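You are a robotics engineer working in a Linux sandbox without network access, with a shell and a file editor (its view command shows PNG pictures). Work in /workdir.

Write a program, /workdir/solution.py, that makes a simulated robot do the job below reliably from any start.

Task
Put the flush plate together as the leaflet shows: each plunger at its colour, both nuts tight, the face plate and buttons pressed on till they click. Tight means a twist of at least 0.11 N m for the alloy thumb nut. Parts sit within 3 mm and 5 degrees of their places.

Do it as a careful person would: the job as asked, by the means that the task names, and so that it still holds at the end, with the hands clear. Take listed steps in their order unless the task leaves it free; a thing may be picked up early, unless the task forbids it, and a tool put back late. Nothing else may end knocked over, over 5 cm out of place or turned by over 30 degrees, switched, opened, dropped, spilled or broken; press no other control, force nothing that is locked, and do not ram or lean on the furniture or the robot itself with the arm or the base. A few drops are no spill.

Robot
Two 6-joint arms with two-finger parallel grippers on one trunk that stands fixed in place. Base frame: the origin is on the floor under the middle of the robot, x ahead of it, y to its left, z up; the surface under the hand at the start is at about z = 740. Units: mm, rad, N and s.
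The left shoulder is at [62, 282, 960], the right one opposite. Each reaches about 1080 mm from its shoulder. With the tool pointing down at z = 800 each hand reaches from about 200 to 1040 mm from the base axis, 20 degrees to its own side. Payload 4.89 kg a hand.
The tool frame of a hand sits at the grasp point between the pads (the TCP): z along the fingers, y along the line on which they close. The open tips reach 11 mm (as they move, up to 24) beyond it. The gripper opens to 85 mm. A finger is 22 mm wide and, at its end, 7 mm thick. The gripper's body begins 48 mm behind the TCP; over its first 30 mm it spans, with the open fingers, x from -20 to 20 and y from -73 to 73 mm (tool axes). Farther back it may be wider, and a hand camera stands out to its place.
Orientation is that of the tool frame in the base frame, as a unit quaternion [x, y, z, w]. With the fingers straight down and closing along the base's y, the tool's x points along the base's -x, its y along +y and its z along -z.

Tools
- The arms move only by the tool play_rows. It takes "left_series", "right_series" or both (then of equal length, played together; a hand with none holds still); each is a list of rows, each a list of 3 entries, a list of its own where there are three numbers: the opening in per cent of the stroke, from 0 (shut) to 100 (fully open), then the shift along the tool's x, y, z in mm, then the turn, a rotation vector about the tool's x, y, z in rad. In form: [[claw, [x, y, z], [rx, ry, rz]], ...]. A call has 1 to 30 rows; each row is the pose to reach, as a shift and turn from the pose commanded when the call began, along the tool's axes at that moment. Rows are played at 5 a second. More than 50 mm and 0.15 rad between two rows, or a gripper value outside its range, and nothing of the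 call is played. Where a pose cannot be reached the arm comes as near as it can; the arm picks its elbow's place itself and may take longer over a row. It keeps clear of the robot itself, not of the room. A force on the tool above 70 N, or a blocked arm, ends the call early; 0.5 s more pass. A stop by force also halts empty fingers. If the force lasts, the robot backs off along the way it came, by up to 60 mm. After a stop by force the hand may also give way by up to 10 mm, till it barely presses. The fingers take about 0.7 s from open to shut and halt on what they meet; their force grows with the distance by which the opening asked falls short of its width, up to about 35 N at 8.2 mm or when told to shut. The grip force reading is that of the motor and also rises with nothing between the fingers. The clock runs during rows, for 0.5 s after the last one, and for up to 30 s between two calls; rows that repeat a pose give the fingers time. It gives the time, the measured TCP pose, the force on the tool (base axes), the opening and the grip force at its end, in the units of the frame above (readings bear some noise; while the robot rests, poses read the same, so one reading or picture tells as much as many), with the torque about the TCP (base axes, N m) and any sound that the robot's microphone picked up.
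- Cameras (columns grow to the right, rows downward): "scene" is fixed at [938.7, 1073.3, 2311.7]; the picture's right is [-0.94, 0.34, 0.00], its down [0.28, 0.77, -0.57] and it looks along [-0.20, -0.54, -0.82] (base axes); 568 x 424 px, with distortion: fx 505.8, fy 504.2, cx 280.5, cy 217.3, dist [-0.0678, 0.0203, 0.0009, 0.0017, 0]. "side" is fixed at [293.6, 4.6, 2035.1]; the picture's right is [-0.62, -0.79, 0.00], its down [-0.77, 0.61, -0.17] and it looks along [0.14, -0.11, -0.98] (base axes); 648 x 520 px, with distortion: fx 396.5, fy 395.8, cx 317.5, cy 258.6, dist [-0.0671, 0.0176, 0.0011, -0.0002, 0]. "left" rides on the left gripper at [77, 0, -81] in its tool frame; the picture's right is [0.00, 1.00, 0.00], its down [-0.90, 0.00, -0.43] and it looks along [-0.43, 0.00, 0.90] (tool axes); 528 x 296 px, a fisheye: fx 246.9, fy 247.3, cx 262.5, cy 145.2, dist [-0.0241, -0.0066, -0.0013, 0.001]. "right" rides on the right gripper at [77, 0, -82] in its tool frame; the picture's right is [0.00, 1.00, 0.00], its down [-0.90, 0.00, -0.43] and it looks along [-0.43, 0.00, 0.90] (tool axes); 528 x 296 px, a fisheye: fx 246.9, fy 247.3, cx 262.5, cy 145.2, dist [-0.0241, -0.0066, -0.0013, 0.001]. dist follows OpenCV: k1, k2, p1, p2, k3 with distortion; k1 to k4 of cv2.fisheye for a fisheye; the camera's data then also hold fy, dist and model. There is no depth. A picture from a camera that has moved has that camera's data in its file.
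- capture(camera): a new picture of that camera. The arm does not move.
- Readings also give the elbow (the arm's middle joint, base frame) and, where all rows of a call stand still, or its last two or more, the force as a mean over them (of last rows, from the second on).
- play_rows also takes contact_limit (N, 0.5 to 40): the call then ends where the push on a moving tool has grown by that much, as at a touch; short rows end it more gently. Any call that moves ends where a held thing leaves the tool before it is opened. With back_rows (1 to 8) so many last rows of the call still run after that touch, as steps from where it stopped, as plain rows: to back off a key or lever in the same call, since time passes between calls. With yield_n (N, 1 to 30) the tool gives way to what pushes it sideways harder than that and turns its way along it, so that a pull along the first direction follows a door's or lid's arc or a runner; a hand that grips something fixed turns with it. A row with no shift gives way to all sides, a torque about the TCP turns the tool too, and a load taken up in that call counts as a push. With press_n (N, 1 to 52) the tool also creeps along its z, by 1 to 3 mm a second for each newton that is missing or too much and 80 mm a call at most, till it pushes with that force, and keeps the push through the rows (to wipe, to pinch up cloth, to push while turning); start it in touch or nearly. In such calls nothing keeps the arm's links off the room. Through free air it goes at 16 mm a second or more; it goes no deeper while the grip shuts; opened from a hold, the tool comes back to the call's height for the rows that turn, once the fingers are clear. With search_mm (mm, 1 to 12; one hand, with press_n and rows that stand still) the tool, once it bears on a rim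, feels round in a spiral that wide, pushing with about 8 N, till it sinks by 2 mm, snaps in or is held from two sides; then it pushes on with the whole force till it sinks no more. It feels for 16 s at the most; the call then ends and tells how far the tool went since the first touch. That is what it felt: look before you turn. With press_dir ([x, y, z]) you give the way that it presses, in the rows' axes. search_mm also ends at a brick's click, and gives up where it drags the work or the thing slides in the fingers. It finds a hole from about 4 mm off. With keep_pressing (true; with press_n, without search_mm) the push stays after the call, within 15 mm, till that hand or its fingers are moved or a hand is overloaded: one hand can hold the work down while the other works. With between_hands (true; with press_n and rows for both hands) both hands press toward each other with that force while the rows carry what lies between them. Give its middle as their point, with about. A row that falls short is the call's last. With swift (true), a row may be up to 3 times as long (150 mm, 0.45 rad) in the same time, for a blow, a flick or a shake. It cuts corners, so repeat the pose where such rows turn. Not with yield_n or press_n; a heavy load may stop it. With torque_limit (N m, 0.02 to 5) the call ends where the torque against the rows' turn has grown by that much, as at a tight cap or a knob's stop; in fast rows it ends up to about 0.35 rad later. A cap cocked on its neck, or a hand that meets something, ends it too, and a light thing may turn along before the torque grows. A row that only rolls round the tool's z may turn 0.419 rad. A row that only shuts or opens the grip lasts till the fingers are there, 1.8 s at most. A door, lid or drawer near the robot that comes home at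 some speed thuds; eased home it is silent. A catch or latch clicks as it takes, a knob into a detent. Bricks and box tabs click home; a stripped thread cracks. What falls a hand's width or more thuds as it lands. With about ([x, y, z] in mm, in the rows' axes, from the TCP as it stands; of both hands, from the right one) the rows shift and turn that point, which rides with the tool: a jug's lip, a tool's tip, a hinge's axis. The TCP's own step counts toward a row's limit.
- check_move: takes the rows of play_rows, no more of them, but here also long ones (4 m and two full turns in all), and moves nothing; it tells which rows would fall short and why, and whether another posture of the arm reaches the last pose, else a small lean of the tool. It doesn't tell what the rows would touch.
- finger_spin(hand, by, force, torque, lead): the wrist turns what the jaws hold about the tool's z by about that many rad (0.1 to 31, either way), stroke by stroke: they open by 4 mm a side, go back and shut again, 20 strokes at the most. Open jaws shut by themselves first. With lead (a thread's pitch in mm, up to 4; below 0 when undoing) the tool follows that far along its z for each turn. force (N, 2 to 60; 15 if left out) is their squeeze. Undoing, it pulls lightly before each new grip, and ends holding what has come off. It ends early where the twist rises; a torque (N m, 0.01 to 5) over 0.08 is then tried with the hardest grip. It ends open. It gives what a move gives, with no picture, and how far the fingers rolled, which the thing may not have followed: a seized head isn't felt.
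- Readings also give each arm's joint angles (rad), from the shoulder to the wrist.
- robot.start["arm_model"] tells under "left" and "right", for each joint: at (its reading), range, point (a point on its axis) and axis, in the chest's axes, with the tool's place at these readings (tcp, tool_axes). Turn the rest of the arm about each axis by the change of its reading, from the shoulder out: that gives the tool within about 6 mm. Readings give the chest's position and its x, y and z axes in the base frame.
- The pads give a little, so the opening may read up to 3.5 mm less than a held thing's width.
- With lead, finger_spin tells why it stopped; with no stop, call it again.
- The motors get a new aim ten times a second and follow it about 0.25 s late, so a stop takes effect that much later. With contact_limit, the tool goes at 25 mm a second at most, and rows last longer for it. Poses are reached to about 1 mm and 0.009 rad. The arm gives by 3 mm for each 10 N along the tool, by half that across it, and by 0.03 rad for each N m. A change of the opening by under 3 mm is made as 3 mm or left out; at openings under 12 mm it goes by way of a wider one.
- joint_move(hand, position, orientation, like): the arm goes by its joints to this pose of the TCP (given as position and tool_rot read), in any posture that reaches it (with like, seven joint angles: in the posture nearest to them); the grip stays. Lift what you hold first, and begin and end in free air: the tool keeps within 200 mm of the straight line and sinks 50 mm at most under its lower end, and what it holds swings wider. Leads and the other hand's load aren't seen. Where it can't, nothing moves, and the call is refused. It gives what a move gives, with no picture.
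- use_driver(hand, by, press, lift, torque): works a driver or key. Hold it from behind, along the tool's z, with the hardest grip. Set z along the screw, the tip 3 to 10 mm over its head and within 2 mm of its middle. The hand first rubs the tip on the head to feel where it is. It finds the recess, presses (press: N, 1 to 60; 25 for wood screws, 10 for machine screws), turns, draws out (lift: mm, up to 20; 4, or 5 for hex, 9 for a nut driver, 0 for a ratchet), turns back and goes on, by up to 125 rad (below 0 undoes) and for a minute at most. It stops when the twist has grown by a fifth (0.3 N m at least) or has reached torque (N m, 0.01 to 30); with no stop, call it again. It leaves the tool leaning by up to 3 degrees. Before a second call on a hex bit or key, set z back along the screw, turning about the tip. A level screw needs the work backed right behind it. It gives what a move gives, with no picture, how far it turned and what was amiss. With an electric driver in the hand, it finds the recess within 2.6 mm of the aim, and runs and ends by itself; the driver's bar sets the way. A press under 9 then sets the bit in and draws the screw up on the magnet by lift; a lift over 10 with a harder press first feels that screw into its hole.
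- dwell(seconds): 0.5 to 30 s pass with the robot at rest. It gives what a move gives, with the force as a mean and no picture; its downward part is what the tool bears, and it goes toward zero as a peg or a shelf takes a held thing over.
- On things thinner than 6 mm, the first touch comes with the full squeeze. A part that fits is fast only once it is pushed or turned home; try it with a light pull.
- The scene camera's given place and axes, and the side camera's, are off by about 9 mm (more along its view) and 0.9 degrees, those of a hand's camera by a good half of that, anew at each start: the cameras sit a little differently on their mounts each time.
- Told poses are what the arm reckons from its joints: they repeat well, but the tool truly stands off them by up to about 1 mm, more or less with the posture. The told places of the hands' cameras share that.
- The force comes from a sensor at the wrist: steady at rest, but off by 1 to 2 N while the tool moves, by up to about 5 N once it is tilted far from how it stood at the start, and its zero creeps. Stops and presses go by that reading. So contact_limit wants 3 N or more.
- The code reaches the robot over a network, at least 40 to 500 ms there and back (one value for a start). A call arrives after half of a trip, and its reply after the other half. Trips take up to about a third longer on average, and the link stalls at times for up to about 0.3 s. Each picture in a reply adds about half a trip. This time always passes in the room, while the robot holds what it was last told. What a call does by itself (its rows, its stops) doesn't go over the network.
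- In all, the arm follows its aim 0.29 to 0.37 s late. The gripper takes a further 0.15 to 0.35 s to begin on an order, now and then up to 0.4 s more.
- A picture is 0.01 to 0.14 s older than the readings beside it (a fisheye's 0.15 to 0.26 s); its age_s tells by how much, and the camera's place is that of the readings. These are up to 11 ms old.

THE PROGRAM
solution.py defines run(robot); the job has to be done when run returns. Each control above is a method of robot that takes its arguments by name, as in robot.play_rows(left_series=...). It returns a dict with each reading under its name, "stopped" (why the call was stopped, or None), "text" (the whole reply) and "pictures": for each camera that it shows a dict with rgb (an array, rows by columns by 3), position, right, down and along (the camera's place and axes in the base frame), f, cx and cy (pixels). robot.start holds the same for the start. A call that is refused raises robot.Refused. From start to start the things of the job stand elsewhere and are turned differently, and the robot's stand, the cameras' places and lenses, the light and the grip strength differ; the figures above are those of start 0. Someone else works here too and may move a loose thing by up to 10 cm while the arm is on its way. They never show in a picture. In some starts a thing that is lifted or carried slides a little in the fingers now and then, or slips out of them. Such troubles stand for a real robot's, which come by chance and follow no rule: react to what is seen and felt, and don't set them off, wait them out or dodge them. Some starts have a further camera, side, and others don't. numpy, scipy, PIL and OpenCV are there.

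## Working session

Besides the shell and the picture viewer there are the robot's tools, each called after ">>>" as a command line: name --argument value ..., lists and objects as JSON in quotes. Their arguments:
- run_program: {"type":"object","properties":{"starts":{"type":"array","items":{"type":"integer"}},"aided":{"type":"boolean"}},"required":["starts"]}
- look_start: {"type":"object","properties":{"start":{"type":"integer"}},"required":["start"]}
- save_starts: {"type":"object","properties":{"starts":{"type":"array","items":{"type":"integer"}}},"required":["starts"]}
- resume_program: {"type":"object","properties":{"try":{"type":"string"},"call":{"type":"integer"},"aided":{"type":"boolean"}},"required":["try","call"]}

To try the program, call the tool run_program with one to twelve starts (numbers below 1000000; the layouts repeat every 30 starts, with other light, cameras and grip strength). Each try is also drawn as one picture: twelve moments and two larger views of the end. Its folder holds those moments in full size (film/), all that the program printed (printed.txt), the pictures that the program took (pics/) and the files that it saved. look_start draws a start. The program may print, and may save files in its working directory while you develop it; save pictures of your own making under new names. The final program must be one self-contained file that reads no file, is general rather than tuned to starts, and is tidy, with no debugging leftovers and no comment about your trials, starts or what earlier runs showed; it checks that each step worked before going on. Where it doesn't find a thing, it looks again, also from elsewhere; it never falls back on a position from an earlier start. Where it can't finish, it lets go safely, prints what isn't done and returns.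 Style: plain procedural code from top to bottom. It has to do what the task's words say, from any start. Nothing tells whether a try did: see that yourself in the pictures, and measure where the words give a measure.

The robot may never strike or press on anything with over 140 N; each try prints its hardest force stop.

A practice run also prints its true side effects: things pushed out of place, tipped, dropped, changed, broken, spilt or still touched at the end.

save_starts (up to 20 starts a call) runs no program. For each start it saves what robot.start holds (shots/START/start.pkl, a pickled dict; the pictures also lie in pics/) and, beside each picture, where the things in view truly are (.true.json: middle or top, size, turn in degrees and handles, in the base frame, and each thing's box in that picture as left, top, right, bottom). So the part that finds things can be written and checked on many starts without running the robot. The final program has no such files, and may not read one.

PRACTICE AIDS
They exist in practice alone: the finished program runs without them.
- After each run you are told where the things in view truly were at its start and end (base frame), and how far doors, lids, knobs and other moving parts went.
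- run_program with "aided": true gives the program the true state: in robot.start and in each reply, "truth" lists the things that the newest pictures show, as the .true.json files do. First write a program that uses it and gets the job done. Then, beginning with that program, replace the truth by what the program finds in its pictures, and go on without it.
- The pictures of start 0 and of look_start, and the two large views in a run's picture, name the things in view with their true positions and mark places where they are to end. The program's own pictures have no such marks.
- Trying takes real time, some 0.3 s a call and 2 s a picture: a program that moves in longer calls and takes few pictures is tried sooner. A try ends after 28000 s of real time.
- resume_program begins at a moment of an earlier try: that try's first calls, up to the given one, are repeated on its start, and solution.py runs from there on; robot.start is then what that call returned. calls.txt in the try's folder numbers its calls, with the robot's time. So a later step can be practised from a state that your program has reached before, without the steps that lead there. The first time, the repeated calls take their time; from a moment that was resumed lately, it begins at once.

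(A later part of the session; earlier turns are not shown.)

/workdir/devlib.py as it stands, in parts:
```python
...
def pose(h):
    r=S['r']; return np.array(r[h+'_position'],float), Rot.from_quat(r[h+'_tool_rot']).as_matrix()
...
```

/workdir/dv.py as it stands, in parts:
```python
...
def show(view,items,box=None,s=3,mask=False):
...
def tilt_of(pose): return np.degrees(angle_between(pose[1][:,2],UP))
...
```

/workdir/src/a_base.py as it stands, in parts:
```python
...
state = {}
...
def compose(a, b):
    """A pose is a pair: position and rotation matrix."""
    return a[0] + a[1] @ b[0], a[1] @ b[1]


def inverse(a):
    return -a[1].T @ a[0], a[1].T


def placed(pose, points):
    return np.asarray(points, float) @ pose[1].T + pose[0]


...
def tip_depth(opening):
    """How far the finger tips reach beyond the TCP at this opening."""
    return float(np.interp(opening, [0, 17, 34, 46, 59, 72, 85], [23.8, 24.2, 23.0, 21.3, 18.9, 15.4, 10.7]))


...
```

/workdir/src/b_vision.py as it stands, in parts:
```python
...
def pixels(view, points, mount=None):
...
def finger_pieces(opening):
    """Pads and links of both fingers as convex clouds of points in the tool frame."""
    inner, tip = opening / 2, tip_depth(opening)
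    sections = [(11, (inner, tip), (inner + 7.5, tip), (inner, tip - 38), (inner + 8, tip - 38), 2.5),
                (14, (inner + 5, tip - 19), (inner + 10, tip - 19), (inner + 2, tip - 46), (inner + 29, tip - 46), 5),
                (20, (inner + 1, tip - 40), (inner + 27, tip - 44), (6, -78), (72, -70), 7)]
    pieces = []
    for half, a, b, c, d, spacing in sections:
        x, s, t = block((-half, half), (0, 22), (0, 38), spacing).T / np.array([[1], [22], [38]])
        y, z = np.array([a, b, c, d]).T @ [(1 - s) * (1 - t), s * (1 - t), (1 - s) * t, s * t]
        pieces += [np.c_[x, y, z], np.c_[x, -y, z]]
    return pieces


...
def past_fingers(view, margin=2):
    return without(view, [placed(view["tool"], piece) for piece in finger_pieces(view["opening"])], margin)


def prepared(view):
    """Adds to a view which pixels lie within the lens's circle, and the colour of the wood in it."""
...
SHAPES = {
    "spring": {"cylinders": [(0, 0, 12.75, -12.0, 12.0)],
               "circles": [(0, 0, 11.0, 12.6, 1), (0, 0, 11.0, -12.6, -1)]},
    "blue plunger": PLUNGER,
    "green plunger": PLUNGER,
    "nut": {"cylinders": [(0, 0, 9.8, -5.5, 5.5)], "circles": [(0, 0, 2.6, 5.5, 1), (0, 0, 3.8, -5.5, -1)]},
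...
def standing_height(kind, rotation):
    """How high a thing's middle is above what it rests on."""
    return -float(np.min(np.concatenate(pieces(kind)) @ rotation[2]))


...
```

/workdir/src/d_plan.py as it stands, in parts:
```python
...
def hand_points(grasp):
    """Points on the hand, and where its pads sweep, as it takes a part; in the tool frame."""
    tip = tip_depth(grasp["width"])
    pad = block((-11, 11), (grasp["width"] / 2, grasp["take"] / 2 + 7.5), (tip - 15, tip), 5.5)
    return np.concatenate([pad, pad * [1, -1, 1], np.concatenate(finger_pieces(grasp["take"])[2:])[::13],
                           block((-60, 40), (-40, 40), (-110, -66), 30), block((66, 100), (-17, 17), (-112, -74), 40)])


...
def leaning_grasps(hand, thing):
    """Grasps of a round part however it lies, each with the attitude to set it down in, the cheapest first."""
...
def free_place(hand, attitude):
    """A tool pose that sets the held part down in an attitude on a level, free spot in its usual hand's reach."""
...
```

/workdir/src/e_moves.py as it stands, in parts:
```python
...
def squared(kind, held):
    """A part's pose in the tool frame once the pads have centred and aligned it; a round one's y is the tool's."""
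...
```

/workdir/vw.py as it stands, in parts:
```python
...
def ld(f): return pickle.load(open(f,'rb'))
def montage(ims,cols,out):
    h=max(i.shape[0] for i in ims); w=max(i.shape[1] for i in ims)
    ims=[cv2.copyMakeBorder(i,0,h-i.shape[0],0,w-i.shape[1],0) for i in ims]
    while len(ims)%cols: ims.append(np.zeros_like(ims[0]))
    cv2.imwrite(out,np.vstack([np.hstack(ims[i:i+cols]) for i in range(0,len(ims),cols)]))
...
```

```bash
cd /workdir; cat > lg.sh <<'E'
#!/bin/bash
cut -c1-${2:-200} runs/$1/log.txt | sed -e 's/stopped in row \([0-9]*\) ([a-z]* hand): the force on the tool changed by as much as was asked[^]]*/touch \1/'
E
chmod +x lg.sh; ./lg.sh 013_start9 | grep -n "mount (" ; ./lg.sh 013_start9 | awk '/mount \(.blue/{f=1} f' | head -70
```

```text
18:   71.5 c45  > mount ('spring', array([-45.,   0.,  17.]))
47:  131.5 c73  > mount ('spring', array([45.,  0., 17.]))
60:  161.7 c89  > mount ('blue plunger', array([-45.,   0.,  33.]))
  161.7 c89  > mount ('blue plunger', array([-45.,   0.,  33.]))
  170.6 c95    < inspect blue plunger [672.8 506.  755.1] tilt 110.1 yaw -1.4 {'blue plunger': 0.52} [est-true [0.8 0.  1.1] tilt 110 yaw -155] 
  170.6 c95    < leaning_grasps 54 price 2.50 lean 15 rest 67 width 14.0 
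  170.6 c95    > pick ('left', 'blue plunger', 95)
  179.9 c98      < lower gap 0.4 off [0.37, 0.73] turn [0.03, 0.21, -0.03] F [0.0, -0.2, 0.5] w 39.9 
  183.0 c100   < pick True w 14.1 support 0.53 shift [-0.23, 0.25, -0.01] turn [0.0, -0.0, 0.0] 
  183.0 c100   > set_down None
  191.3 c102     ~ play_rows ['touch 13] {'contact_limit': 3.0}
  194.6 c102     < lower gap -0.3 off [0.5, 0.1] turn [-0.0, -0.16, -0.0] F [0.2, -0.1, 0.2] w 13.7 
  197.5 c104   < set_down  cpu 6
  205.2 c110   < inspect blue plunger [673.7 506.1 755. ] tilt 110.4 yaw -4.4 {'blue plunger': 0.51} [est-true [0.7 0.1 1. ] tilt 110 yaw -155] 
  205.2 c110   < leaning_grasps 0  
  214.6 c116   < inspect blue plunger [674.  506.1 754.9] tilt 110.8 yaw -4.2 {'blue plunger': 0.51} [est-true [1.  0.1 0.9] tilt 110 yaw -155] 
  214.6 c116   < leaning_grasps 0  
  224.1 c122   < inspect blue plunger [673.8 506.  755.1] tilt 110.6 yaw -4.5 {'blue plunger': 0.52} [est-true [0.8 0.  1.1] tilt 110 yaw -155] 
  224.1 c122   < leaning_grasps 0  
  233.1 c128   < inspect blue plunger [673.9 506.  755. ] tilt 110.2 yaw -4.3 {'blue plunger': 0.51} [est-true [0.9 0.  1. ] tilt 110 yaw -155] 
  233.1 c128   < leaning_grasps 0  
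  242.0 c134   < inspect blue plunger [673.8 506.1 754.9] tilt 111.1 yaw -4.4 {'blue plunger': 0.5} [est-true [0.8 0.1 0.9] tilt 110 yaw -155] 
  242.0 c134   < leaning_grasps 0  
  251.6 c140   < inspect blue plunger [673.8 506.  754.9] tilt 110.3 yaw -7.3 {'blue plunger': 0.51} [est-true [ 0.8 -0.   0.9] tilt 110 yaw -155] 
  251.6 c140   < leaning_grasps 0  
  261.2 c146   < inspect blue plunger [673.8 506.1 754.9] tilt 110.8 yaw -4.2 {'blue plunger': 0.5} [est-true [0.8 0.1 0.9] tilt 110 yaw -155] 
  261.2 c146   < leaning_grasps 0  
  270.4 c152   < inspect blue plunger [673.9 506.  755.1] tilt 110.1 yaw -1.1 {'blue plunger': 0.52} [est-true [ 0.9 -0.   1.1] tilt 110 yaw -155] 
  270.4 c152   < leaning_grasps 0  
  280.5 c158   < inspect blue plunger [673.9 505.9 755.3] tilt 110.6 yaw -4.3 {'blue plunger': 0.51} [est-true [ 0.9 -0.1  1.3] tilt 110 yaw -155] 
  280.5 c158   < leaning_grasps 0  
  289.3 c164   < inspect blue plunger [673.9 505.9 754.8] tilt 110.1 yaw -1.0 {'blue plunger': 0.52} [est-true [ 0.9 -0.1  0.8] tilt 110 yaw -155] 
  289.3 c164   < leaning_grasps 0  
  298.9 c170   < inspect blue plunger [673.8 505.9 754.9] tilt 110.2 yaw -1.0 {'blue plunger': 0.53} [est-true [ 0.8 -0.1  0.9] tilt 110 yaw -155] 
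  298.9 c170   < leaning_grasps 0  
  298.9 c170 < mount False cpu 36
```

```bash
cd /workdir; ./lg.sh 013_start28 | awk '/mount \(.green/{f=1} f' | head -60
```

```text
  195.2 c110 > mount ('green plunger', array([45.,  0., 33.]))
  203.2 c116   < inspect green plunger [736.1 227.6 771.3] tilt 26.4 yaw -2.7 {'green plunger': 0.2} [est-true [  -7.9 -105.4    8.3] tilt 111 yaw 14] 
  203.2 c116   > survey None
  229.1 c133     < fix_frame True support 0.71 shift [0.18, -0.69, 0.0] turn [0.0, 0.0, -0.04] [727.1 -49.4 740. ] tilt 0.0 yaw 163.4 [est-true [0.1 0.6 0. ] tilt 0 yaw 163] 
  229.1 c133          board [765.9 302.4 740. ] tilt 0.0 yaw 89.4 {} [est-true [  0.9   2.4 -15. ] tilt 0 yaw -91]
  229.1 c133          board [ 745.  -351.7  740. ] tilt 0.0 yaw 96.1 {} [est-true [ 1.   0.3 -4. ] tilt 0 yaw -84]
  229.1 c133          plate [ 793.9 -346.3  754.8] tilt 0.0 yaw -83.7 {'plate': 1.0} [est-true [ 0.9  0.7 -0.2] tilt 0 yaw -84]
  229.1 c133          bar [866.5 272.1 755. ] tilt 0.0 yaw -65.0 {'bar': 1.0} [est-true [-0.5  1.1  2. ] tilt 0 yaw -65]
  229.1 c133          green plunger [743.9 333.4 764.2] tilt 115.0 yaw 32.1 {'green plunger': 0.55} [est-true [-0.1  0.4  1.2] tilt 111 yaw 14]
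  229.1 c133          holder [745.  226.1 758.7] tilt 0.0 yaw 0.0 {'spring': 0.58, 'nut': 0.54, 'holder': 0.84} 
  229.1 c133          nut [658.6 359.7 755.1] tilt 0.0 yaw -0.0 {'spring': 0.27, 'nut': 0.79, 'holder': 0.31} [est-true [ 0.6 -0.3  1.1] tilt 0 yaw -17]
  229.1 c133          nut [616.5 186.5 752.8] tilt 0.0 yaw 0.0 {'spring': 0.36, 'nut': 0.78, 'holder': 0.37} [est-true [ 0.5  0.5 -1.2] tilt 0 yaw -45]
  229.1 c133          small button [ 640.8 -471.1  758. ] tilt 0.0 yaw 0.0 {'large button': 0.35, 'small button': 0.76} [est-true [ 0.8 -0.1 -1. ] tilt 0 yaw 5]
  229.1 c133          holder [746.5 375.9 760.4] tilt 0.0 yaw -0.0 {'spring': 0.61, 'nut': 0.47, 'holder': 0.75} 
  229.1 c133          large button [ 556.4 -193.2  751.2] tilt 0.0 yaw -0.0 {'large button': 0.46, 'small button': 0.25} [est-true [ 0.4 -0.2  1.2] tilt 0 yaw 135]
  229.1 c133          spring [ 778.4 -631.7  759.7] tilt 54.0 yaw 13.5 {'spring': 0.23, 'nut': 0.22, 'holder': 0.14} [est-true [   8.4 -569.7    2.7] tilt 0 yaw 27]
  229.1 c133     < take_stock leaflet [ 948. -224.  204.] cpu 14
  254.4 c140   < inspect green plunger [743.7 332.8 763.1] tilt 110.7 yaw 39.8 {'green plunger': 0.53} [est-true [-0.3 -0.2  0.1] tilt 111 yaw 14] 
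  254.4 c140   < leaning_grasps 0  
  263.1 c146   < inspect green plunger [743.6 332.9 763. ] tilt 110.0 yaw 39.4 {'green plunger': 0.52} [est-true [-0.4 -0.1  0. ] tilt 111 yaw 14] 
  263.1 c146   < leaning_grasps 0  
  272.0 c152   < inspect green plunger [743.8 332.9 763.2] tilt 110.5 yaw 39.4 {'green plunger': 0.5} [est-true [-0.2 -0.1  0.2] tilt 111 yaw 14] 
  272.0 c152   < leaning_grasps 0  
  280.6 c158   < inspect green plunger [743.8 332.8 763.3] tilt 110.8 yaw 39.6 {'green plunger': 0.53} [est-true [-0.2 -0.2  0.3] tilt 111 yaw 14] 
  280.6 c158   < leaning_grasps 0  
  289.0 c164   < inspect green plunger [743.7 333.  763.3] tilt 110.6 yaw 39.4 {'green plunger': 0.54} [est-true [-0.3 -0.   0.3] tilt 111 yaw 14] 
  289.0 c164   < leaning_grasps 0  
  297.9 c170   < inspect green plunger [743.8 333.  763.2] tilt 109.9 yaw 39.2 {'green plunger': 0.53} [est-true [-0.2 -0.   0.2] tilt 111 yaw 14] 
  297.9 c170   < leaning_grasps 0  
  307.2 c176   < inspect green plunger [743.7 333.  762.9] tilt 110.1 yaw 39.4 {'green plunger': 0.52} [est-true [-0.3  0.  -0.1] tilt 111 yaw 14] 
  307.2 c176   < leaning_grasps 0  
  316.2 c182   < inspect green plunger [743.7 333.2 762.6] tilt 109.0 yaw 38.9 {'green plunger': 0.51} [est-true [-0.3  0.2 -0.4] tilt 111 yaw 14] 
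  316.2 c182   < leaning_grasps 0  
  325.9 c188   < inspect green plunger [743.8 332.9 763. ] tilt 110.0 yaw 39.3 {'green plunger': 0.53} [est-true [-0.2 -0.1  0. ] tilt 111 yaw 14] 
  325.9 c188   < leaning_grasps 0  
  334.5 c194   < inspect green plunger [743.8 333.  762.7] tilt 109.3 yaw 38.9 {'green plunger': 0.5} [est-true [-0.2 -0.  -0.3] tilt 111 yaw 14] 
  334.5 c194   < leaning_grasps 0  
  344.4 c200   < inspect green plunger [743.7 332.9 763.1] tilt 110.2 yaw 39.0 {'green plunger': 0.54} [est-true [-0.3 -0.1  0.1] tilt 111 yaw 14] 
  344.4 c200   < leaning_grasps 0  
  353.3 c206   < inspect green plunger [743.7 332.9 763.4] tilt 110.6 yaw 39.6 {'green plunger': 0.54} [est-true [-0.3 -0.1  0.4] tilt 111 yaw 14] 
  353.3 c206   < leaning_grasps 0  
  353.3 c206 < mount False cpu 50
```

```bash
cd /workdir; cat dv.py; cat vw.py; cat truth.py | head -50; ls runs/013_start28 | head -100 | tr '\n' ' '
```

```text
import glob,pickle,time,sys
from vw import *
for f in sorted(glob.glob('/workdir/src/[a-y]_*.py')): exec(compile(open(f).read(),f,'exec'))
np.set_printoptions(precision=2,suppress=True,linewidth=200)
def load(s):
    D=ld(glob.glob(f'/workdir/runs/*_start{s}/data.pkl')[-1])
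    for k,v in D.items():
        if isinstance(v,list) and k!='truth':
            D[k]=[prepared({**x,'image':x['image'].astype(np.float32)}) for x in v]
    state.update(table=740.0,mount=dict(D['mount']),shoulder={'left':np.array([60,420,960.]),'right':np.array([60,-420,960.])})
    return D
def tpose(t,dz=0): return np.array(t['centre'],float)+[0,0,dz],yawed(np.radians(t['yaw']))
def show(view,items,box=None,s=3,mask=False):
    im=np.clip(view['image'][...,::-1],0,255).astype(np.uint8).copy()
    if mask: im[view['clear']==0]=im[view['clear']==0]//2+np.array([0,0,90],np.uint8)
    if box is None: box=(0,0,528,296)
    elif np.isscalar(box):
        c=np.clip(pixels(view,items[0][1][0]),box,[528-box,296-box]).astype(int); box=(c[0]-box,c[1]-box,c[0]+box,c[1]+box)
    im=crop(im,box,s)
    for shape,pose in items:
        for p in drawn(view,shape,pose)[1]:
            q=(p-box[:2]+0.5)*s-0.5
            cv2.circle(im,(int(q[0]*16),int(q[1]*16)),12,(255,0,255),-1,cv2.LINE_AA,4)
    return im
def calibrated(s):
    D=load(s); t=D['truth'][0]
    for h in SIDE:
        pose=tpose(t,-27); V=D['cal_'+h]
        for reaches in ((14,12,9,6),(4,3),(2,1.5,1.5)):
            pose=fit([past_fingers(v,8 if reaches[0]>10 else 2) for v in V],SHAPES['frame'],pose,[10,10,3,0,0,0.05],reaches,calibrate=True)
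        D['frame_'+h]=pose
    return D
def kind_of(name):
    for k,n in (('spring','spring'),('blue','blue plunger'),('green','green plunger'),('nut','nut'),('large','large button'),('small','small button'),('bar','bar'),('face','plate'),('board','board'),('frame','frame')):
        if k in name: return n
def tilt_of(pose): return np.degrees(angle_between(pose[1][:,2],UP))
import truth as TR
def start_views(s):
    st=TR.start(s); out={}
    class Rb: start=st
    begin(Rb)
    for h in SIDE:
        p=st['pictures'][h]
        out[h]=prepared({"hand":h,"image":p["rgb"].astype(np.float32),"told":camera_axes(p),"tool":measured(h),"opening":85,"dist":np.array(p["dist"]),"focal":np.array([p["f"],p["fy"]]),"middle":np.array([p["cx"],p["cy"]])})
    return out
import pickle,cv2,numpy as np,sys,glob
def ld(f): return pickle.load(open(f,'rb'))
def montage(ims,cols,out):
    h=max(i.shape[0] for i in ims); w=max(i.shape[1] for i in ims)
    ims=[cv2.copyMakeBorder(i,0,h-i.shape[0],0,w-i.shape[1],0) for i in ims]
    while len(ims)%cols: ims.append(np.zeros_like(ims[0]))
    cv2.imwrite(out,np.vstack([np.hstack(ims[i:i+cols]) for i in range(0,len(ims),cols)]))
def crop(im,box,s): 
    x0,y0,x1,y1=box
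    return cv2.resize(np.ascontiguousarray(im[y0:y1,x0:x1]),None,fx=s,fy=s,interpolation=cv2.INTER_CUBIC)
import json,glob,pickle
def things(s):
    out=[]
    for f in sorted(glob.glob(f'/workdir/shots/{s}/pics/*.true.json')):
        for t in json.load(open(f))['things']:
            if not any(o['name']==t['name'] and o['centre']==t['centre'] for o in out): out.append(t)
    return sorted(out,key=lambda t:t['name'])
def start(s): return pickle.load(open(f'/workdir/shots/{s}/start.pkl','rb'))
calls.txt film film.png log.txt pics printed.txt solution.py state0045.pkl state0072.pkl state0088.pkl state0110.pkl v0003_views_from_above.pkl v0005_views_from_above.pkl v0007_views_from_above.pkl v0009_views_from_above.pkl v0012_views_from_above.pkl v0014_views_from_above.pkl v0016_views_from_above.pkl v0018_views_from_above.pkl v0020_calibrate.pkl v0022_calibrate.pkl v0024_calibrate.pkl v0026_calibrate.pkl v0028_calibrate.pkl v0030_calibrate.pkl v0035_calibrate.pkl v0037_calibrate.pkl v0039_calibrate.pkl v0041_calibrate.pkl v0043_calibrate.pkl v0045_calibrate.pkl v0053_close_views.pkl v0056_close_views.pkl v0058_close_views.pkl v0060_close_views.pkl v0062_close_views.pkl v0064_pick.pkl v0069_insert.pkl v0074_close_views.pkl v0076_close_views.pkl v0078_close_views.pkl v0080_pick.pkl v0085_insert.pkl v0090_close_views.pkl v0092_close_views.pkl v0094_close_views.pkl v0096_pick.pkl v0101_insert.pkl v0104_insert.pkl v0107_insert.pkl v0112_close_views.pkl v0114_close_views.pkl v0116_close_views.pkl v0118_views_from_above.pkl v0120_views_from_above.pkl v0122_views_from_above.pkl v0124_views_from_above.pkl v0127_views_from_above.pkl v0129_views_from_above.pkl v0131_views_from_above.pkl v0133_views_from_above.pkl v0136_close_views.pkl v0138_close_views.pkl v0140_close_views.pkl v0142_close_views.pkl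 v0144_close_views.pkl v0146_close_views.pkl v0148_close_views.pkl v0150_close_views.pkl v0152_close_views.pkl v0154_close_views.pkl v0156_close_views.pkl v0158_close_views.pkl v0160_close_views.pkl v0162_close_views.pkl v0164_close_views.pkl v0166_close_views.pkl v0168_close_views.pkl v0170_close_views.pkl v0172_close_views.pkl v0174_close_views.pkl v0176_close_views.pkl v0178_close_views.pkl v0180_close_views.pkl v0182_close_views.pkl v0184_close_views.pkl v0186_close_views.pkl v0188_close_views.pkl v0190_close_views.pkl v0192_close_views.pkl v0194_close_views.pkl v0196_close_views.pkl v0198_close_views.pkl v0200_close_views.pkl v0202_close_views.pkl v0204_close_views.pkl v0206_close_views.pkl 
```

```bash
cd /workdir; ./lg.sh 013_start6 | grep -n -B3 -A6 "pick False" | head -70
```

```text
86-  254.0 c121   > pick ('left', 'bar', 121)
87-  259.9 c125     ~ play_rows ['touch 6] {'contact_limit': 4.0}
88-  262.5 c125     < lower gap 7.7 off [0.76, 0.48] turn [-0.09, 0.24, -0.08] F [-0.1, 0.5, -0.1] w 50.0 
89:  263.9 c126   < pick False w 50.0 support 0.86 shift [0.11, 0.24, 0.04] turn [-0.0, 0.0, -0.05] 
90-  271.5 c132   < inspect bar [646.5 368.9 753.2] tilt 0.0 yaw 94.8 {'bar': 0.74} [est-true [ 0.5 -0.1  0.2] tilt 0 yaw -85] 
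91-  271.5 c132   < straight_grasps 70 price 0.85 lean 0 rest 0 width 32.0 
92-  271.5 c132   > pick ('left', 'bar', 132)
93-  277.2 c136     ~ play_rows ['touch 6] {'contact_limit': 4.0}
94-  279.9 c136     < lower gap 6.4 off [0.08, -0.11] turn [0.31, 0.34, 0.21] F [0.1, 0.2, 0.0] w 50.0 
95:  281.5 c137   < pick False w 50.0 support 0.86 shift [-0.04, 0.21, 0.01] turn [0.0, 0.0, -0.04] 
96-  288.9 c143   < inspect bar [646.4 368.9 753.4] tilt 0.0 yaw 94.8 {'bar': 0.76} [est-true [ 0.4 -0.1  0.4] tilt 0 yaw -85] 
97-  288.9 c143   < straight_grasps 80 price 0.85 lean 0 rest 0 width 32.0 
98-  288.9 c143   > pick ('left', 'bar', 143)
99-  294.8 c147     ~ play_rows ['touch 6] {'contact_limit': 4.0}
100-  297.4 c147     < lower gap 6.6 off [0.43, -0.05] turn [-0.08, -0.08, -0.12] F [-1.6, -0.1, 0.3] w 50.0 
101:  298.9 c148   < pick False w 50.0 support 0.86 shift [-0.01, 0.33, -0.14] turn [0.0, 0.0, -0.04] 
102-  306.4 c154   < inspect bar [646.4 368.8 753.3] tilt 0.0 yaw 94.8 {'bar': 0.74} [est-true [ 0.4 -0.2  0.3] tilt 0 yaw -85] 
103-  306.4 c154   < straight_grasps 80 price 0.85 lean 0 rest 0 width 32.0 
104-  306.4 c154   > pick ('left', 'bar', 154)
105-  315.1 c158     < lower gap -0.6 off [-0.08, -0.38] turn [0.08, 0.08, 0.04] F [0.4, -0.8, 0.2] w 50.0 
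106-  318.6 c160   < pick True w 32.0 support 0.87 shift [0.46, 0.04, 0.18] turn [0.0, 0.0, -0.04] 
107-  318.6 c160   > insert 
```

```bash
cd /workdir; cat > lv.py <<'E'
from dv import *
def lv(run,call):
    f=glob.glob(f'/workdir/runs/{run}/v{call:04d}_*.pkl')[0]; D=ld(f); v=dict(D['view'])
    v['image']=cv2.imdecode(v.pop('png'),1).astype(np.float32)
    sts=sorted(glob.glob(f'/workdir/runs/{run}/state*.pkl'))
    if sts: state.update(ld(sts[0]))
    else: state.update(table=740.0,shoulder={'left':np.array([62,282,960.]),'right':np.array([62,-282,960.])})
    state.update(D['state'])
    return prepared(v),D['truth']
def calls(run,who): return [int(f.split('/v')[-1][:4]) for f in sorted(glob.glob(f'/workdir/runs/{run}/v*_{who}.pkl'))]
def at_pose(hand,pose,w=85):
    state['reading']={hand+'_position':pose[0],hand+'_tool_rot':Rotation.from_matrix(pose[1]).as_quat(),hand+'_width':w,'clock':0}
E
python3 -c "
from lv import *
print(calls('013_start6','pick'))
ims=[]
for c in (124,135,157):
    c=min(calls('013_start6','pick'),key=lambda k:abs(k-c))
    v,T=lv('013_start6',c); ims.append(show(v,[],s=2)); print(c,v['tool'][0],v['tool'][1][:,1])
for t in T: print(t['name'],t['centre'],t['tilt'],t['yaw'],t.get('size'))
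montage(ims,1,'v/a.png')
"; grep -n "" runs/013_start6/calls.txt | sed -n 122,128p | cut -c1-200
```

```text
[53, 69, 85, 101, 124, 135, 146, 157, 173, 197, 227, 253, 268, 288]
124 [646.7 368.8 790.8] [-1.   -0.09 -0.  ]
135 [646.5 368.  790.3] [-1.   -0.08  0.  ]
157 [646.9 369.3 791. ] [-1.   -0.08 -0.  ]
mounting frame [702.0, -53.0, 767.0] 0 173.0 [232.0, 154.0, 55.0]
retaining bar [646.0, 369.0, 753.0] 0 -85.0 [208.0, 32.0, 8.0]
return spring [746.0, -59.0, 757.0] 0 57.0 [27.0, 27.0, 26.0]
blue plunger [747.0, -59.0, 773.0] 0 2.0 [30.0, 30.0, 46.0]
return spring [658.0, -47.0, 757.0] 0 -60.0 [27.0, 27.0, 26.0]
green plunger [658.0, -47.0, 773.0] 0 -98.0 [30.0, 30.0, 46.0]
face plate [740.0, -364.0, 755.0] 0 -83.0 [244.0, 165.0, 12.0]
alloy thumb nut [537.0, 392.0, 745.0] 0 -113.0 [20.0, 19.0, 11.0]
large flush button [554.0, -235.0, 756.0] 12 -138.0 [58.0, 58.0, 20.0]
alloy thumb nut [584.0, 188.0, 754.0] 0 31.0 [20.0, 19.0, 11.0]
small flush button [568.0, -453.0, 759.0] 0 90.0 [42.0, 42.0, 20.0]
flush plate parts board [718.0, 303.0, 755.0] 0 -90.0 [270.0, 300.0, 30.0]
flush plate fittings board [691.0, -370.0, 744.0] 0 -83.0 [270.0, 300.0, 9.0]
122:122 257.4 s play_rows
123:123 259.9 s play_rows
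124:124 260.3 s capture
125:125 262.5 s play_rows
126:126 263.9 s play_rows
127:127 265.7 s play_rows
128:128 266.1 s capture
```

View /workdir/v/a.png

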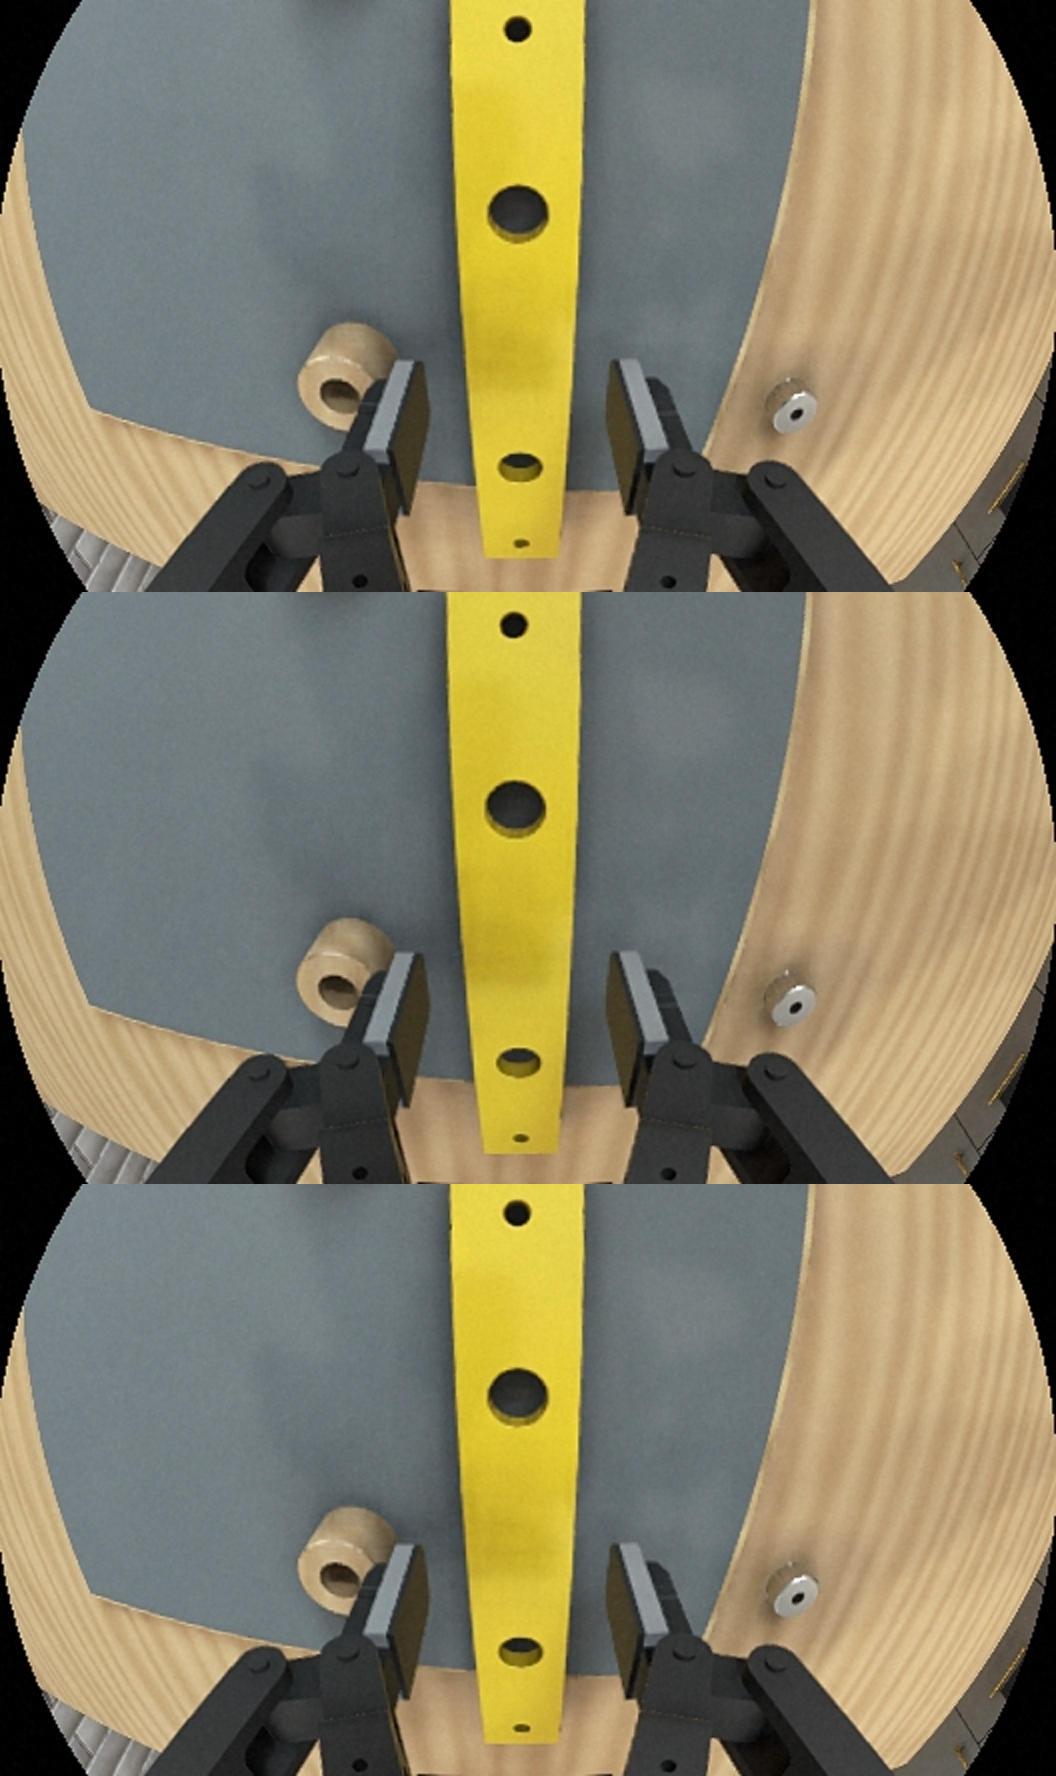

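```bash
cd /workdir; python3 -c "
from lv import *
v,T=lv('013_start6',124)
for t in state['things']:
    print(t['kind'],t['pose'][0],placed(inverse(v['tool']),t['pose'][0]))
h=[t for t in state['things'] if t['kind']=='holder']
ims=[show(v,[(SHAPES['holder'],t['pose']) for t in h],box=(120,140,260,296),s=6)]
im=ims[0].copy()
for p in finger_pieces(v['opening']):
    q=(pixels(v,placed(v['tool'],p))-[120,140]+0.5)*6-0.5
    cv2.polylines(im,[cv2.convexHull(q.astype(np.int32))],True,(0,255,0),1)
montage([im],1,'v/a.png')
"
```

```text
board [718.22 303.88 740.  ] [ 71.13 -65.65  50.41]
board [ 689.45 -370.24  740.  ] [740.25  21.11  46.61]
plate [ 740.01 -364.26  755.  ] [738.56 -29.78  31.63]
bar [646.34 368.92 753.25] [ 0.06  0.35 37.55]
holder [721.2  421.83 772.16] [-46.31 -78.79  18.93]
holder [698.1  227.82 772.66] [144.99 -39.05  17.33]
holder [698.28 377.47 760.05] [ -4.02 -52.13  30.79]
nut [584.37 187.22 753.62] [175.74  77.76  36.17]
nut [537.22 391.62 745.9 ] [-31.91 107.12  45.06]
small button [ 567.31 -452.94  758.93] [812.   149.92  27.25]
large button [ 553.94 -235.61  756.12] [594.36 144.51  31.29]
nut [ 592.22 -247.22  756.37] [609.22 107.38  30.96]
spring [ 957.88 -625.95  757.79] [1018.04 -224.28   27.31]
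spring [ 889.71 -630.33  756.42] [1016.53 -155.99   28.67]
spring [ 556.81 -190.48  760.1 ] [549.62 137.76  27.57]
nut [581.59 434.89 756.29] [-71.26  59.18  34.9 ]
spring [663.26 426.73 770.48] [-56.17 -21.49  20.64]
```

View /workdir/v/a.png

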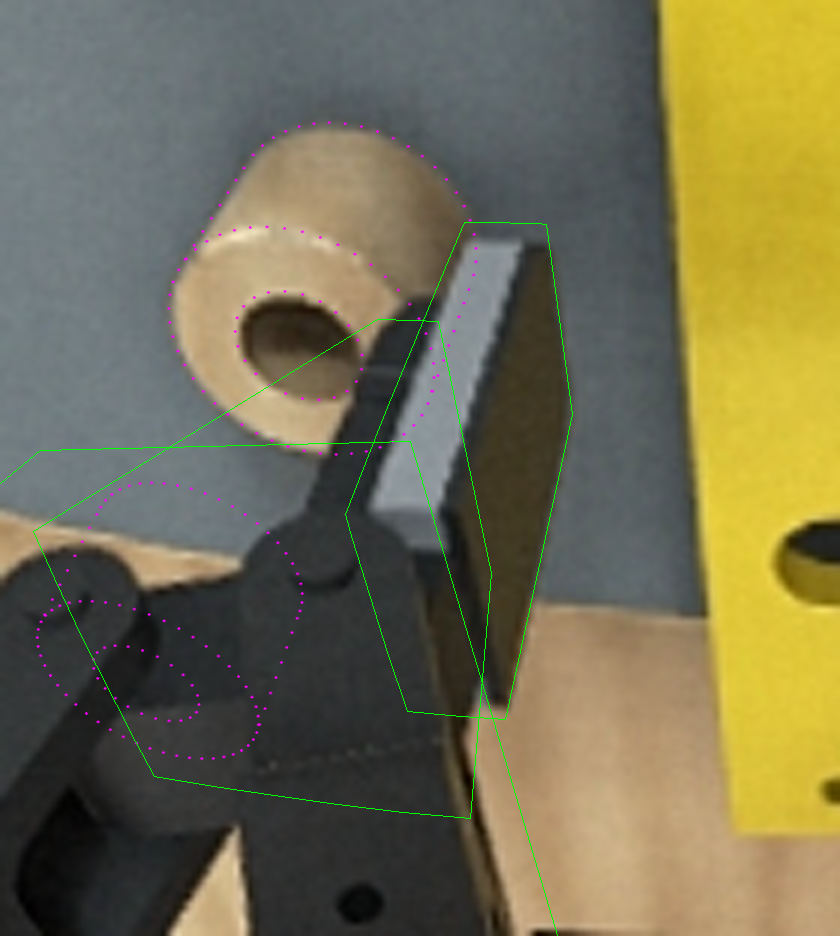

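```bash
cd /workdir; python3 -c "
from lv import *
from scipy.optimize import least_squares
v,T=lv('013_start6',124)
print(v['opening'],tip_depth(v['opening']))
def onplane(px,x):
    px=(np.array(px)+0.5)/6-0.5+[120,140]
    r=least_squares(lambda q: pixels(v,placed(v['tool'],[x,q[0],q[1]]))-px,[-30,0]).x
    return np.round([-r[0]-v['opening']/2, tip_depth(v['opening'])-r[1]],1)
for n,p,xs in (('pad tip outer',(468,240),[11]),('pad tip inner',(522,240),[11]),('pad root outer',(372,505),[11]),('tab tip',(425,297),[5,7,9]),('tab corner',(392,308),[5,7,9]),('tab2',(368,368),[5,7,9]),('tab root',(310,508),[5,7,9]),('knuckle top',(320,512),[13.5,19.5]),('knuckle side',(245,570),[13.5,19.5]),('pin',(320,560),[13.5,19.5]),('outer top',(80,548),[13.5]),('outer side',(0,590),[13.5]),('outer pin',(65,605),[13.5])):
    print(n,[(x,onplane(p,x).tolist()) for x in xs])
"
```

```text
50.0 20.56153846153846
pad tip outer [(11, [6.6, 2.8])]
pad tip inner [(11, [1.7, 2.6])]
pad root outer [(11, [6.3, 36.8])]
tab tip [(5, [11.4, 3.2]), (7, [10.4, 6.0]), (9, [9.4, 8.8])]
tab corner [(5, [14.1, 5.1]), (7, [13.0, 7.8]), (9, [11.9, 10.6])]
tab2 [(5, [14.0, 13.9]), (7, [12.9, 16.4]), (9, [11.8, 18.9])]
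tab root [(5, [14.0, 31.5]), (7, [13.0, 33.6]), (9, [11.9, 35.6])]
knuckle top [(13.5, [8.6, 40.5]), (19.5, [5.5, 46.6])]
knuckle side [(13.5, [12.3, 46.6]), (19.5, [8.8, 52.1])]
pin [(13.5, [7.3, 45.0]), (19.5, [4.3, 50.7])]
outer top [(13.5, [25.1, 46.5])]
outer side [(13.5, [29.5, 51.5])]
outer pin [(13.5, [24.0, 51.8])]
```

```bash
cd /workdir; python3 - <<'E'
import re
s=open('src/b_vision.py').read()
a=s.index('    sections = [(11,'); b=s.index('    pieces = []\n    for half')
s=s[:a]+'''    sections = [(11, (inner, tip), (inner + 7.5, tip), (inner, tip - 38), (inner + 8, tip - 38), 2.5),
                (7.5, (inner + 6, tip - 5), (inner + 13.5, tip - 6), (inner + 6, tip - 40), (inner + 14, tip - 40), 5),
                (20, (inner + 1, tip - 38), (inner + 28, tip - 43), (6, -78), (72, -70), 7)]
'''+s[b:]
open('src/b_vision.py','w').write(s)
E
python3 -c "
from lv import *
ims=[]
for r,c in (('013_start28',138),('013_start28',140),('013_start9',93),('013_start9',95)):
    v,T=lv(r,c); ims.append(show(v,[],s=1.5,box=(0,0,528,296)) if 0 else cv2.resize(v['image'][...,::-1].astype(np.uint8),None,fx=1.5,fy=1.5))
    v=past_fingers(v); 
montage(ims,2,'v/a.png')
"
```

```text
(no output)
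```

View /workdir/v/a.png

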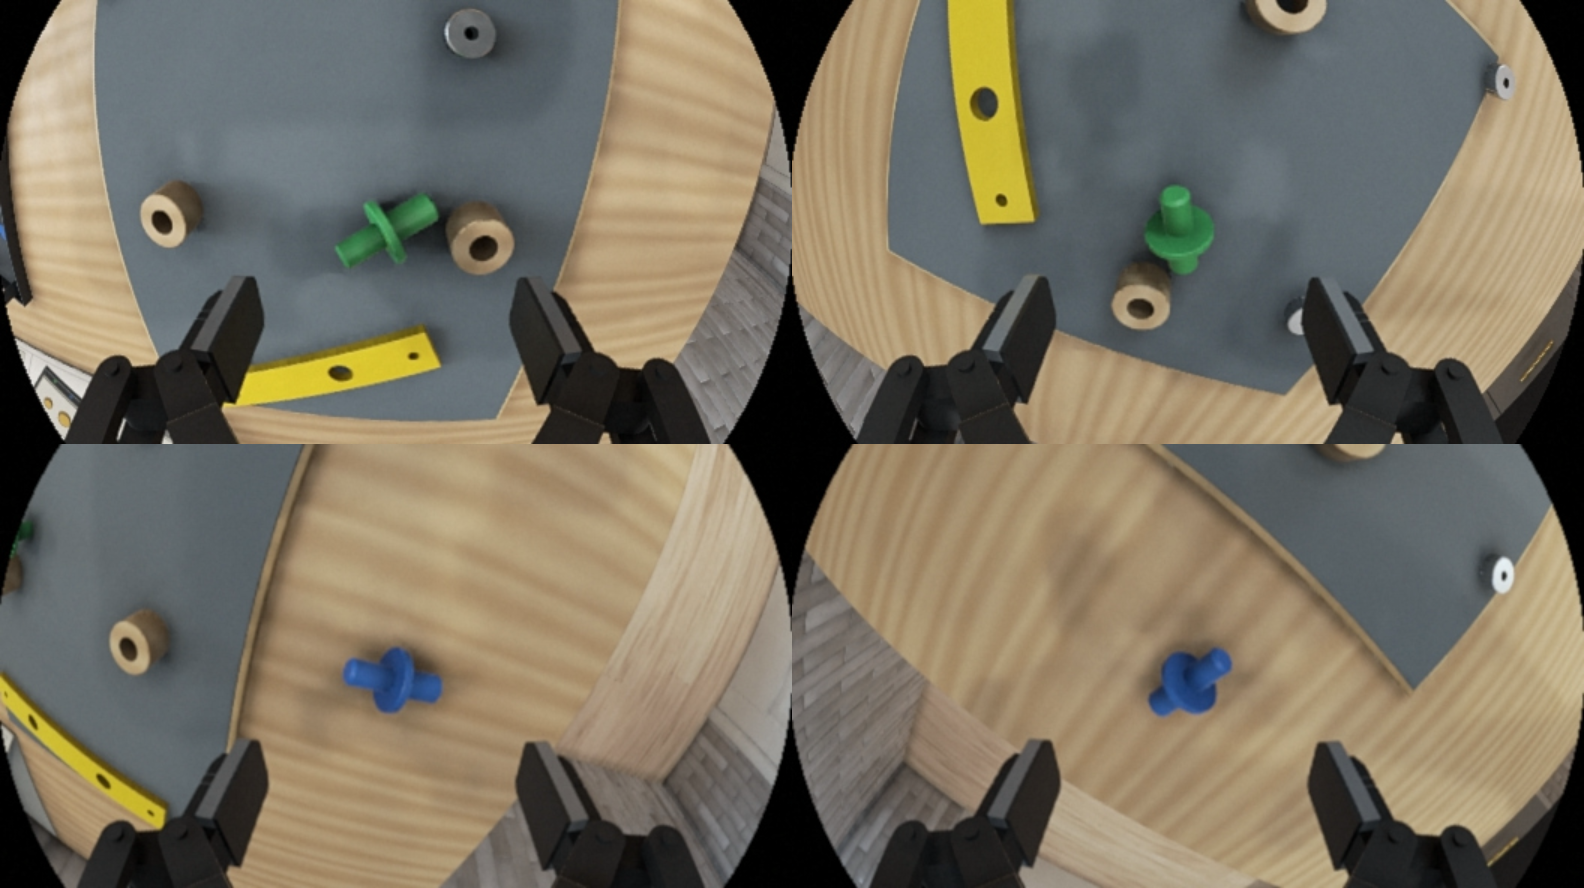

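```bash
cd /workdir; cat > t16.py <<'E'
from lv import *
v,T=lv('013_start9',calls('013_start9','pick')[2])
th=[t for t in state['things'] if t['kind']=='blue plunger'][0]
t0=time.time(); plans=leaning_grasps('left',th); print(len(plans),time.time()-t0)
p=plans[0]; print(p['price'],p['tool'],tilt_of((0,p['attitude'])))
at_pose('left',p['tool'],14)
held=compose(inverse(p['tool']),th['pose'])
state['held']={'kind':th['kind'],'grasp':p['grasp'],'pose':squared(th['kind'],held),'taken at':None}
state['things']=[t for t in state['things'] if t is not th]
att=p['attitude']
print(held,state['held']['pose'])
there=np.array([600,300,740+standing_height(th['kind'],att)]),att
tool=compose(there,inverse(state['held']['pose'])); print(tool)
print(placed(tool,hand_points(p['grasp']))[:,2].min())
t0=time.time(); print(free_place('left',att),time.time()-t0)
E
python3 t16.py
```

```text
54 0.1446397304534912
2.495476485371278 (array([673.93, 525.87, 770.06]), array([[-0.05, -1.  , -0.01],
       [-0.96,  0.06, -0.26],
       [ 0.26,  0.  , -0.97]])) 67.03606203033246
(array([15.27,  0.  , 19.65]), array([[-0.01,  0.09, -1.  ],
       [-1.  , -0.09,  0.  ],
       [-0.09,  0.99,  0.09]])) (array([15.27,  0.  , 19.65]), array([[ 0.09,  0.  , -1.  ],
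       [ 0.  ,  1.  ,  0.  ],
       [ 1.  ,  0.  ,  0.09]]))
(array([579.98, 314.35, 758.04]), array([[ 0.03,  0.11,  0.99],
       [-0.92,  0.38, -0.01],
       [-0.38, -0.92,  0.12]]))
691.2535841378021
None 3.9395902156829834
```

```bash
cd /workdir; cat t15.py | head -60; grep -n "attitude" src/*.py | cut -c1-150
```

```text
from dv import *
def truth_things(s,rng):
    T=TR.things(s); out=[]
    for t in T:
        k=kind_of(t['name'])
        if k is None: continue
        if k=='frame': state['frame']=tpose(t,-27); continue
        p=tpose(t)
        if k=='board':
            p=at_height(p,740)
            if 'parts' in t['name']:
                for x in (-75,75): out.append({'kind':'holder','pose':(p[0]+np.array([-20,x,19]),np.eye(3)),'likeness':{}})
        out.append({'kind':k,'pose':p,'likeness':{k:1},'tilt':t['tilt']})
    state['things']=out
    B=heights([t for t in out if t['kind']=='board'])
    for t in out:
        if t.get('tilt',0)>2 and t['kind'] in ROUND:
            best=[]
            for a in np.arange(36)*np.pi/18:
                R=yawed(a)@turn([0,np.radians(t['tilt']),0]); c=np.concatenate(clouds(t['kind'],(t['pose'][0],R)))
                best.append((abs(room(B,c))+0.01*rng.random(),R))
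            t['pose']=(t['pose'][0],min(best,key=lambda e:e[0])[1])
    f=state['frame'][0]; state['leaflet']=(f[0]+190,f[1]-210,f[1]+210)
if __name__=='__main__':
  rng=np.random.default_rng(0)
  for s in range(30):
    start_views(s); truth_things(s,rng)
    for th in state['things']:
        k=th['kind']
        if k not in GRIPS: continue
        hand='right' if k in BUTTONS+['plate'] else 'left'
        others=[t for t in all_but(th) if not (t['kind']=='holder' and length((t['pose'][0]-th['pose'][0])[:2])<10)]
        t0=time.time(); tight,loose=heights(others,1),heights(others,6)
        G=straight_grasps(hand,th,tight,loose) if th['tilt']<3 or k not in ROUND else []
        if G:
            if G[0][0]>0.9: print(s,k,'straight',round(G[0][0],2),len(G))
            continue
        if k not in ROUND: print(s,k,'NONE'); continue
        G=leaning_grasps(hand,th,tight,loose); t1=time.time()
        if not G: print(s,k,th['tilt'],'NONE'); continue
        c,tool,rt=G[0]; held=compose(inverse(tool),th['pose'])
        turned=(th['pose'][0],rt@th['pose'][1]); goal=free_place(hand,{**th,'pose':turned,'was':th},compose(turned,inverse(held)),hand)
        sl=lambda R: round(np.degrees(np.arcsin(R[2,0])))
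        print(s,k,th['tilt'],'cost',round(c,2),'lean',sl(tool[1]),'->',goal and sl(goal[1]),'rest',round(tilt_of(turned)),'held',(held[0]-[0,0,tip_depth(GRIPS[k]['width'])]).round(1),'cover',pad_cover(k,held[0][None],held[1][:,2]).round(1),'to',goal and (goal[0]-tool[0]).round(),round(t1-t0,1),round(time.time()-t1,1),flush=True)
src/d_plan.py:70:            found.append({"price": price, "tool": tool, "grasp": grasp, "attitude": levelled(pose)[1]})
src/d_plan.py:74:def pad_cover(grasp, middles, attitude):
src/d_plan.py:80:    covered = np.clip(inside(grasp["touch"] @ attitude.T) / 3.5, 0, 1).sum(axis=1)
src/d_plan.py:81:    collar = np.outer(np.linspace(-14, 14, 15), np.cross(attitude[:, 2], [0, 1, 0]))
src/d_plan.py:86:    """Grasps of a round part however it lies, each with the attitude to set it down in, the cheapest first."""
src/d_plan.py:87:    kind, (middle, attitude) = thing["kind"], thing["pose"]
src/d_plan.py:89:    axis = attitude[:, 2]
src/d_plan.py:104:            covered = pad_cover(grasp, places, rotation.T @ attitude)
src/d_plan.py:113:                    gap = standing_height(kind, righting @ attitude) + np.min(around @ (righting @ rotation)[2], axis=1)
src/d_plan.py:118:                                      "attitude": righting @ attitude})
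src/d_plan.py:126:def free_place(hand, attitude):
src/d_plan.py:127:    """A tool pose that sets the held part down in an attitude on a level, free spot in its usual hand's reach."""
src/d_plan.py:139:                there = spot + (level + standing_height(kind, attitude)) * UP, yawed(heading) @ attitude
src/e_moves.py:220:def set_down(hand, attitude=None):
src/e_moves.py:221:    """Sets the held part down on a free spot: in the given attitude, or as it hangs."""
src/e_moves.py:223:    attitude = measured(hand)[1] @ held["pose"][1] if attitude is None else attitude
src/e_moves.py:224:    tool = free_place(hand, attitude)
src/f_job.py:135:            set_down(taker, plans[0]["attitude"])
```

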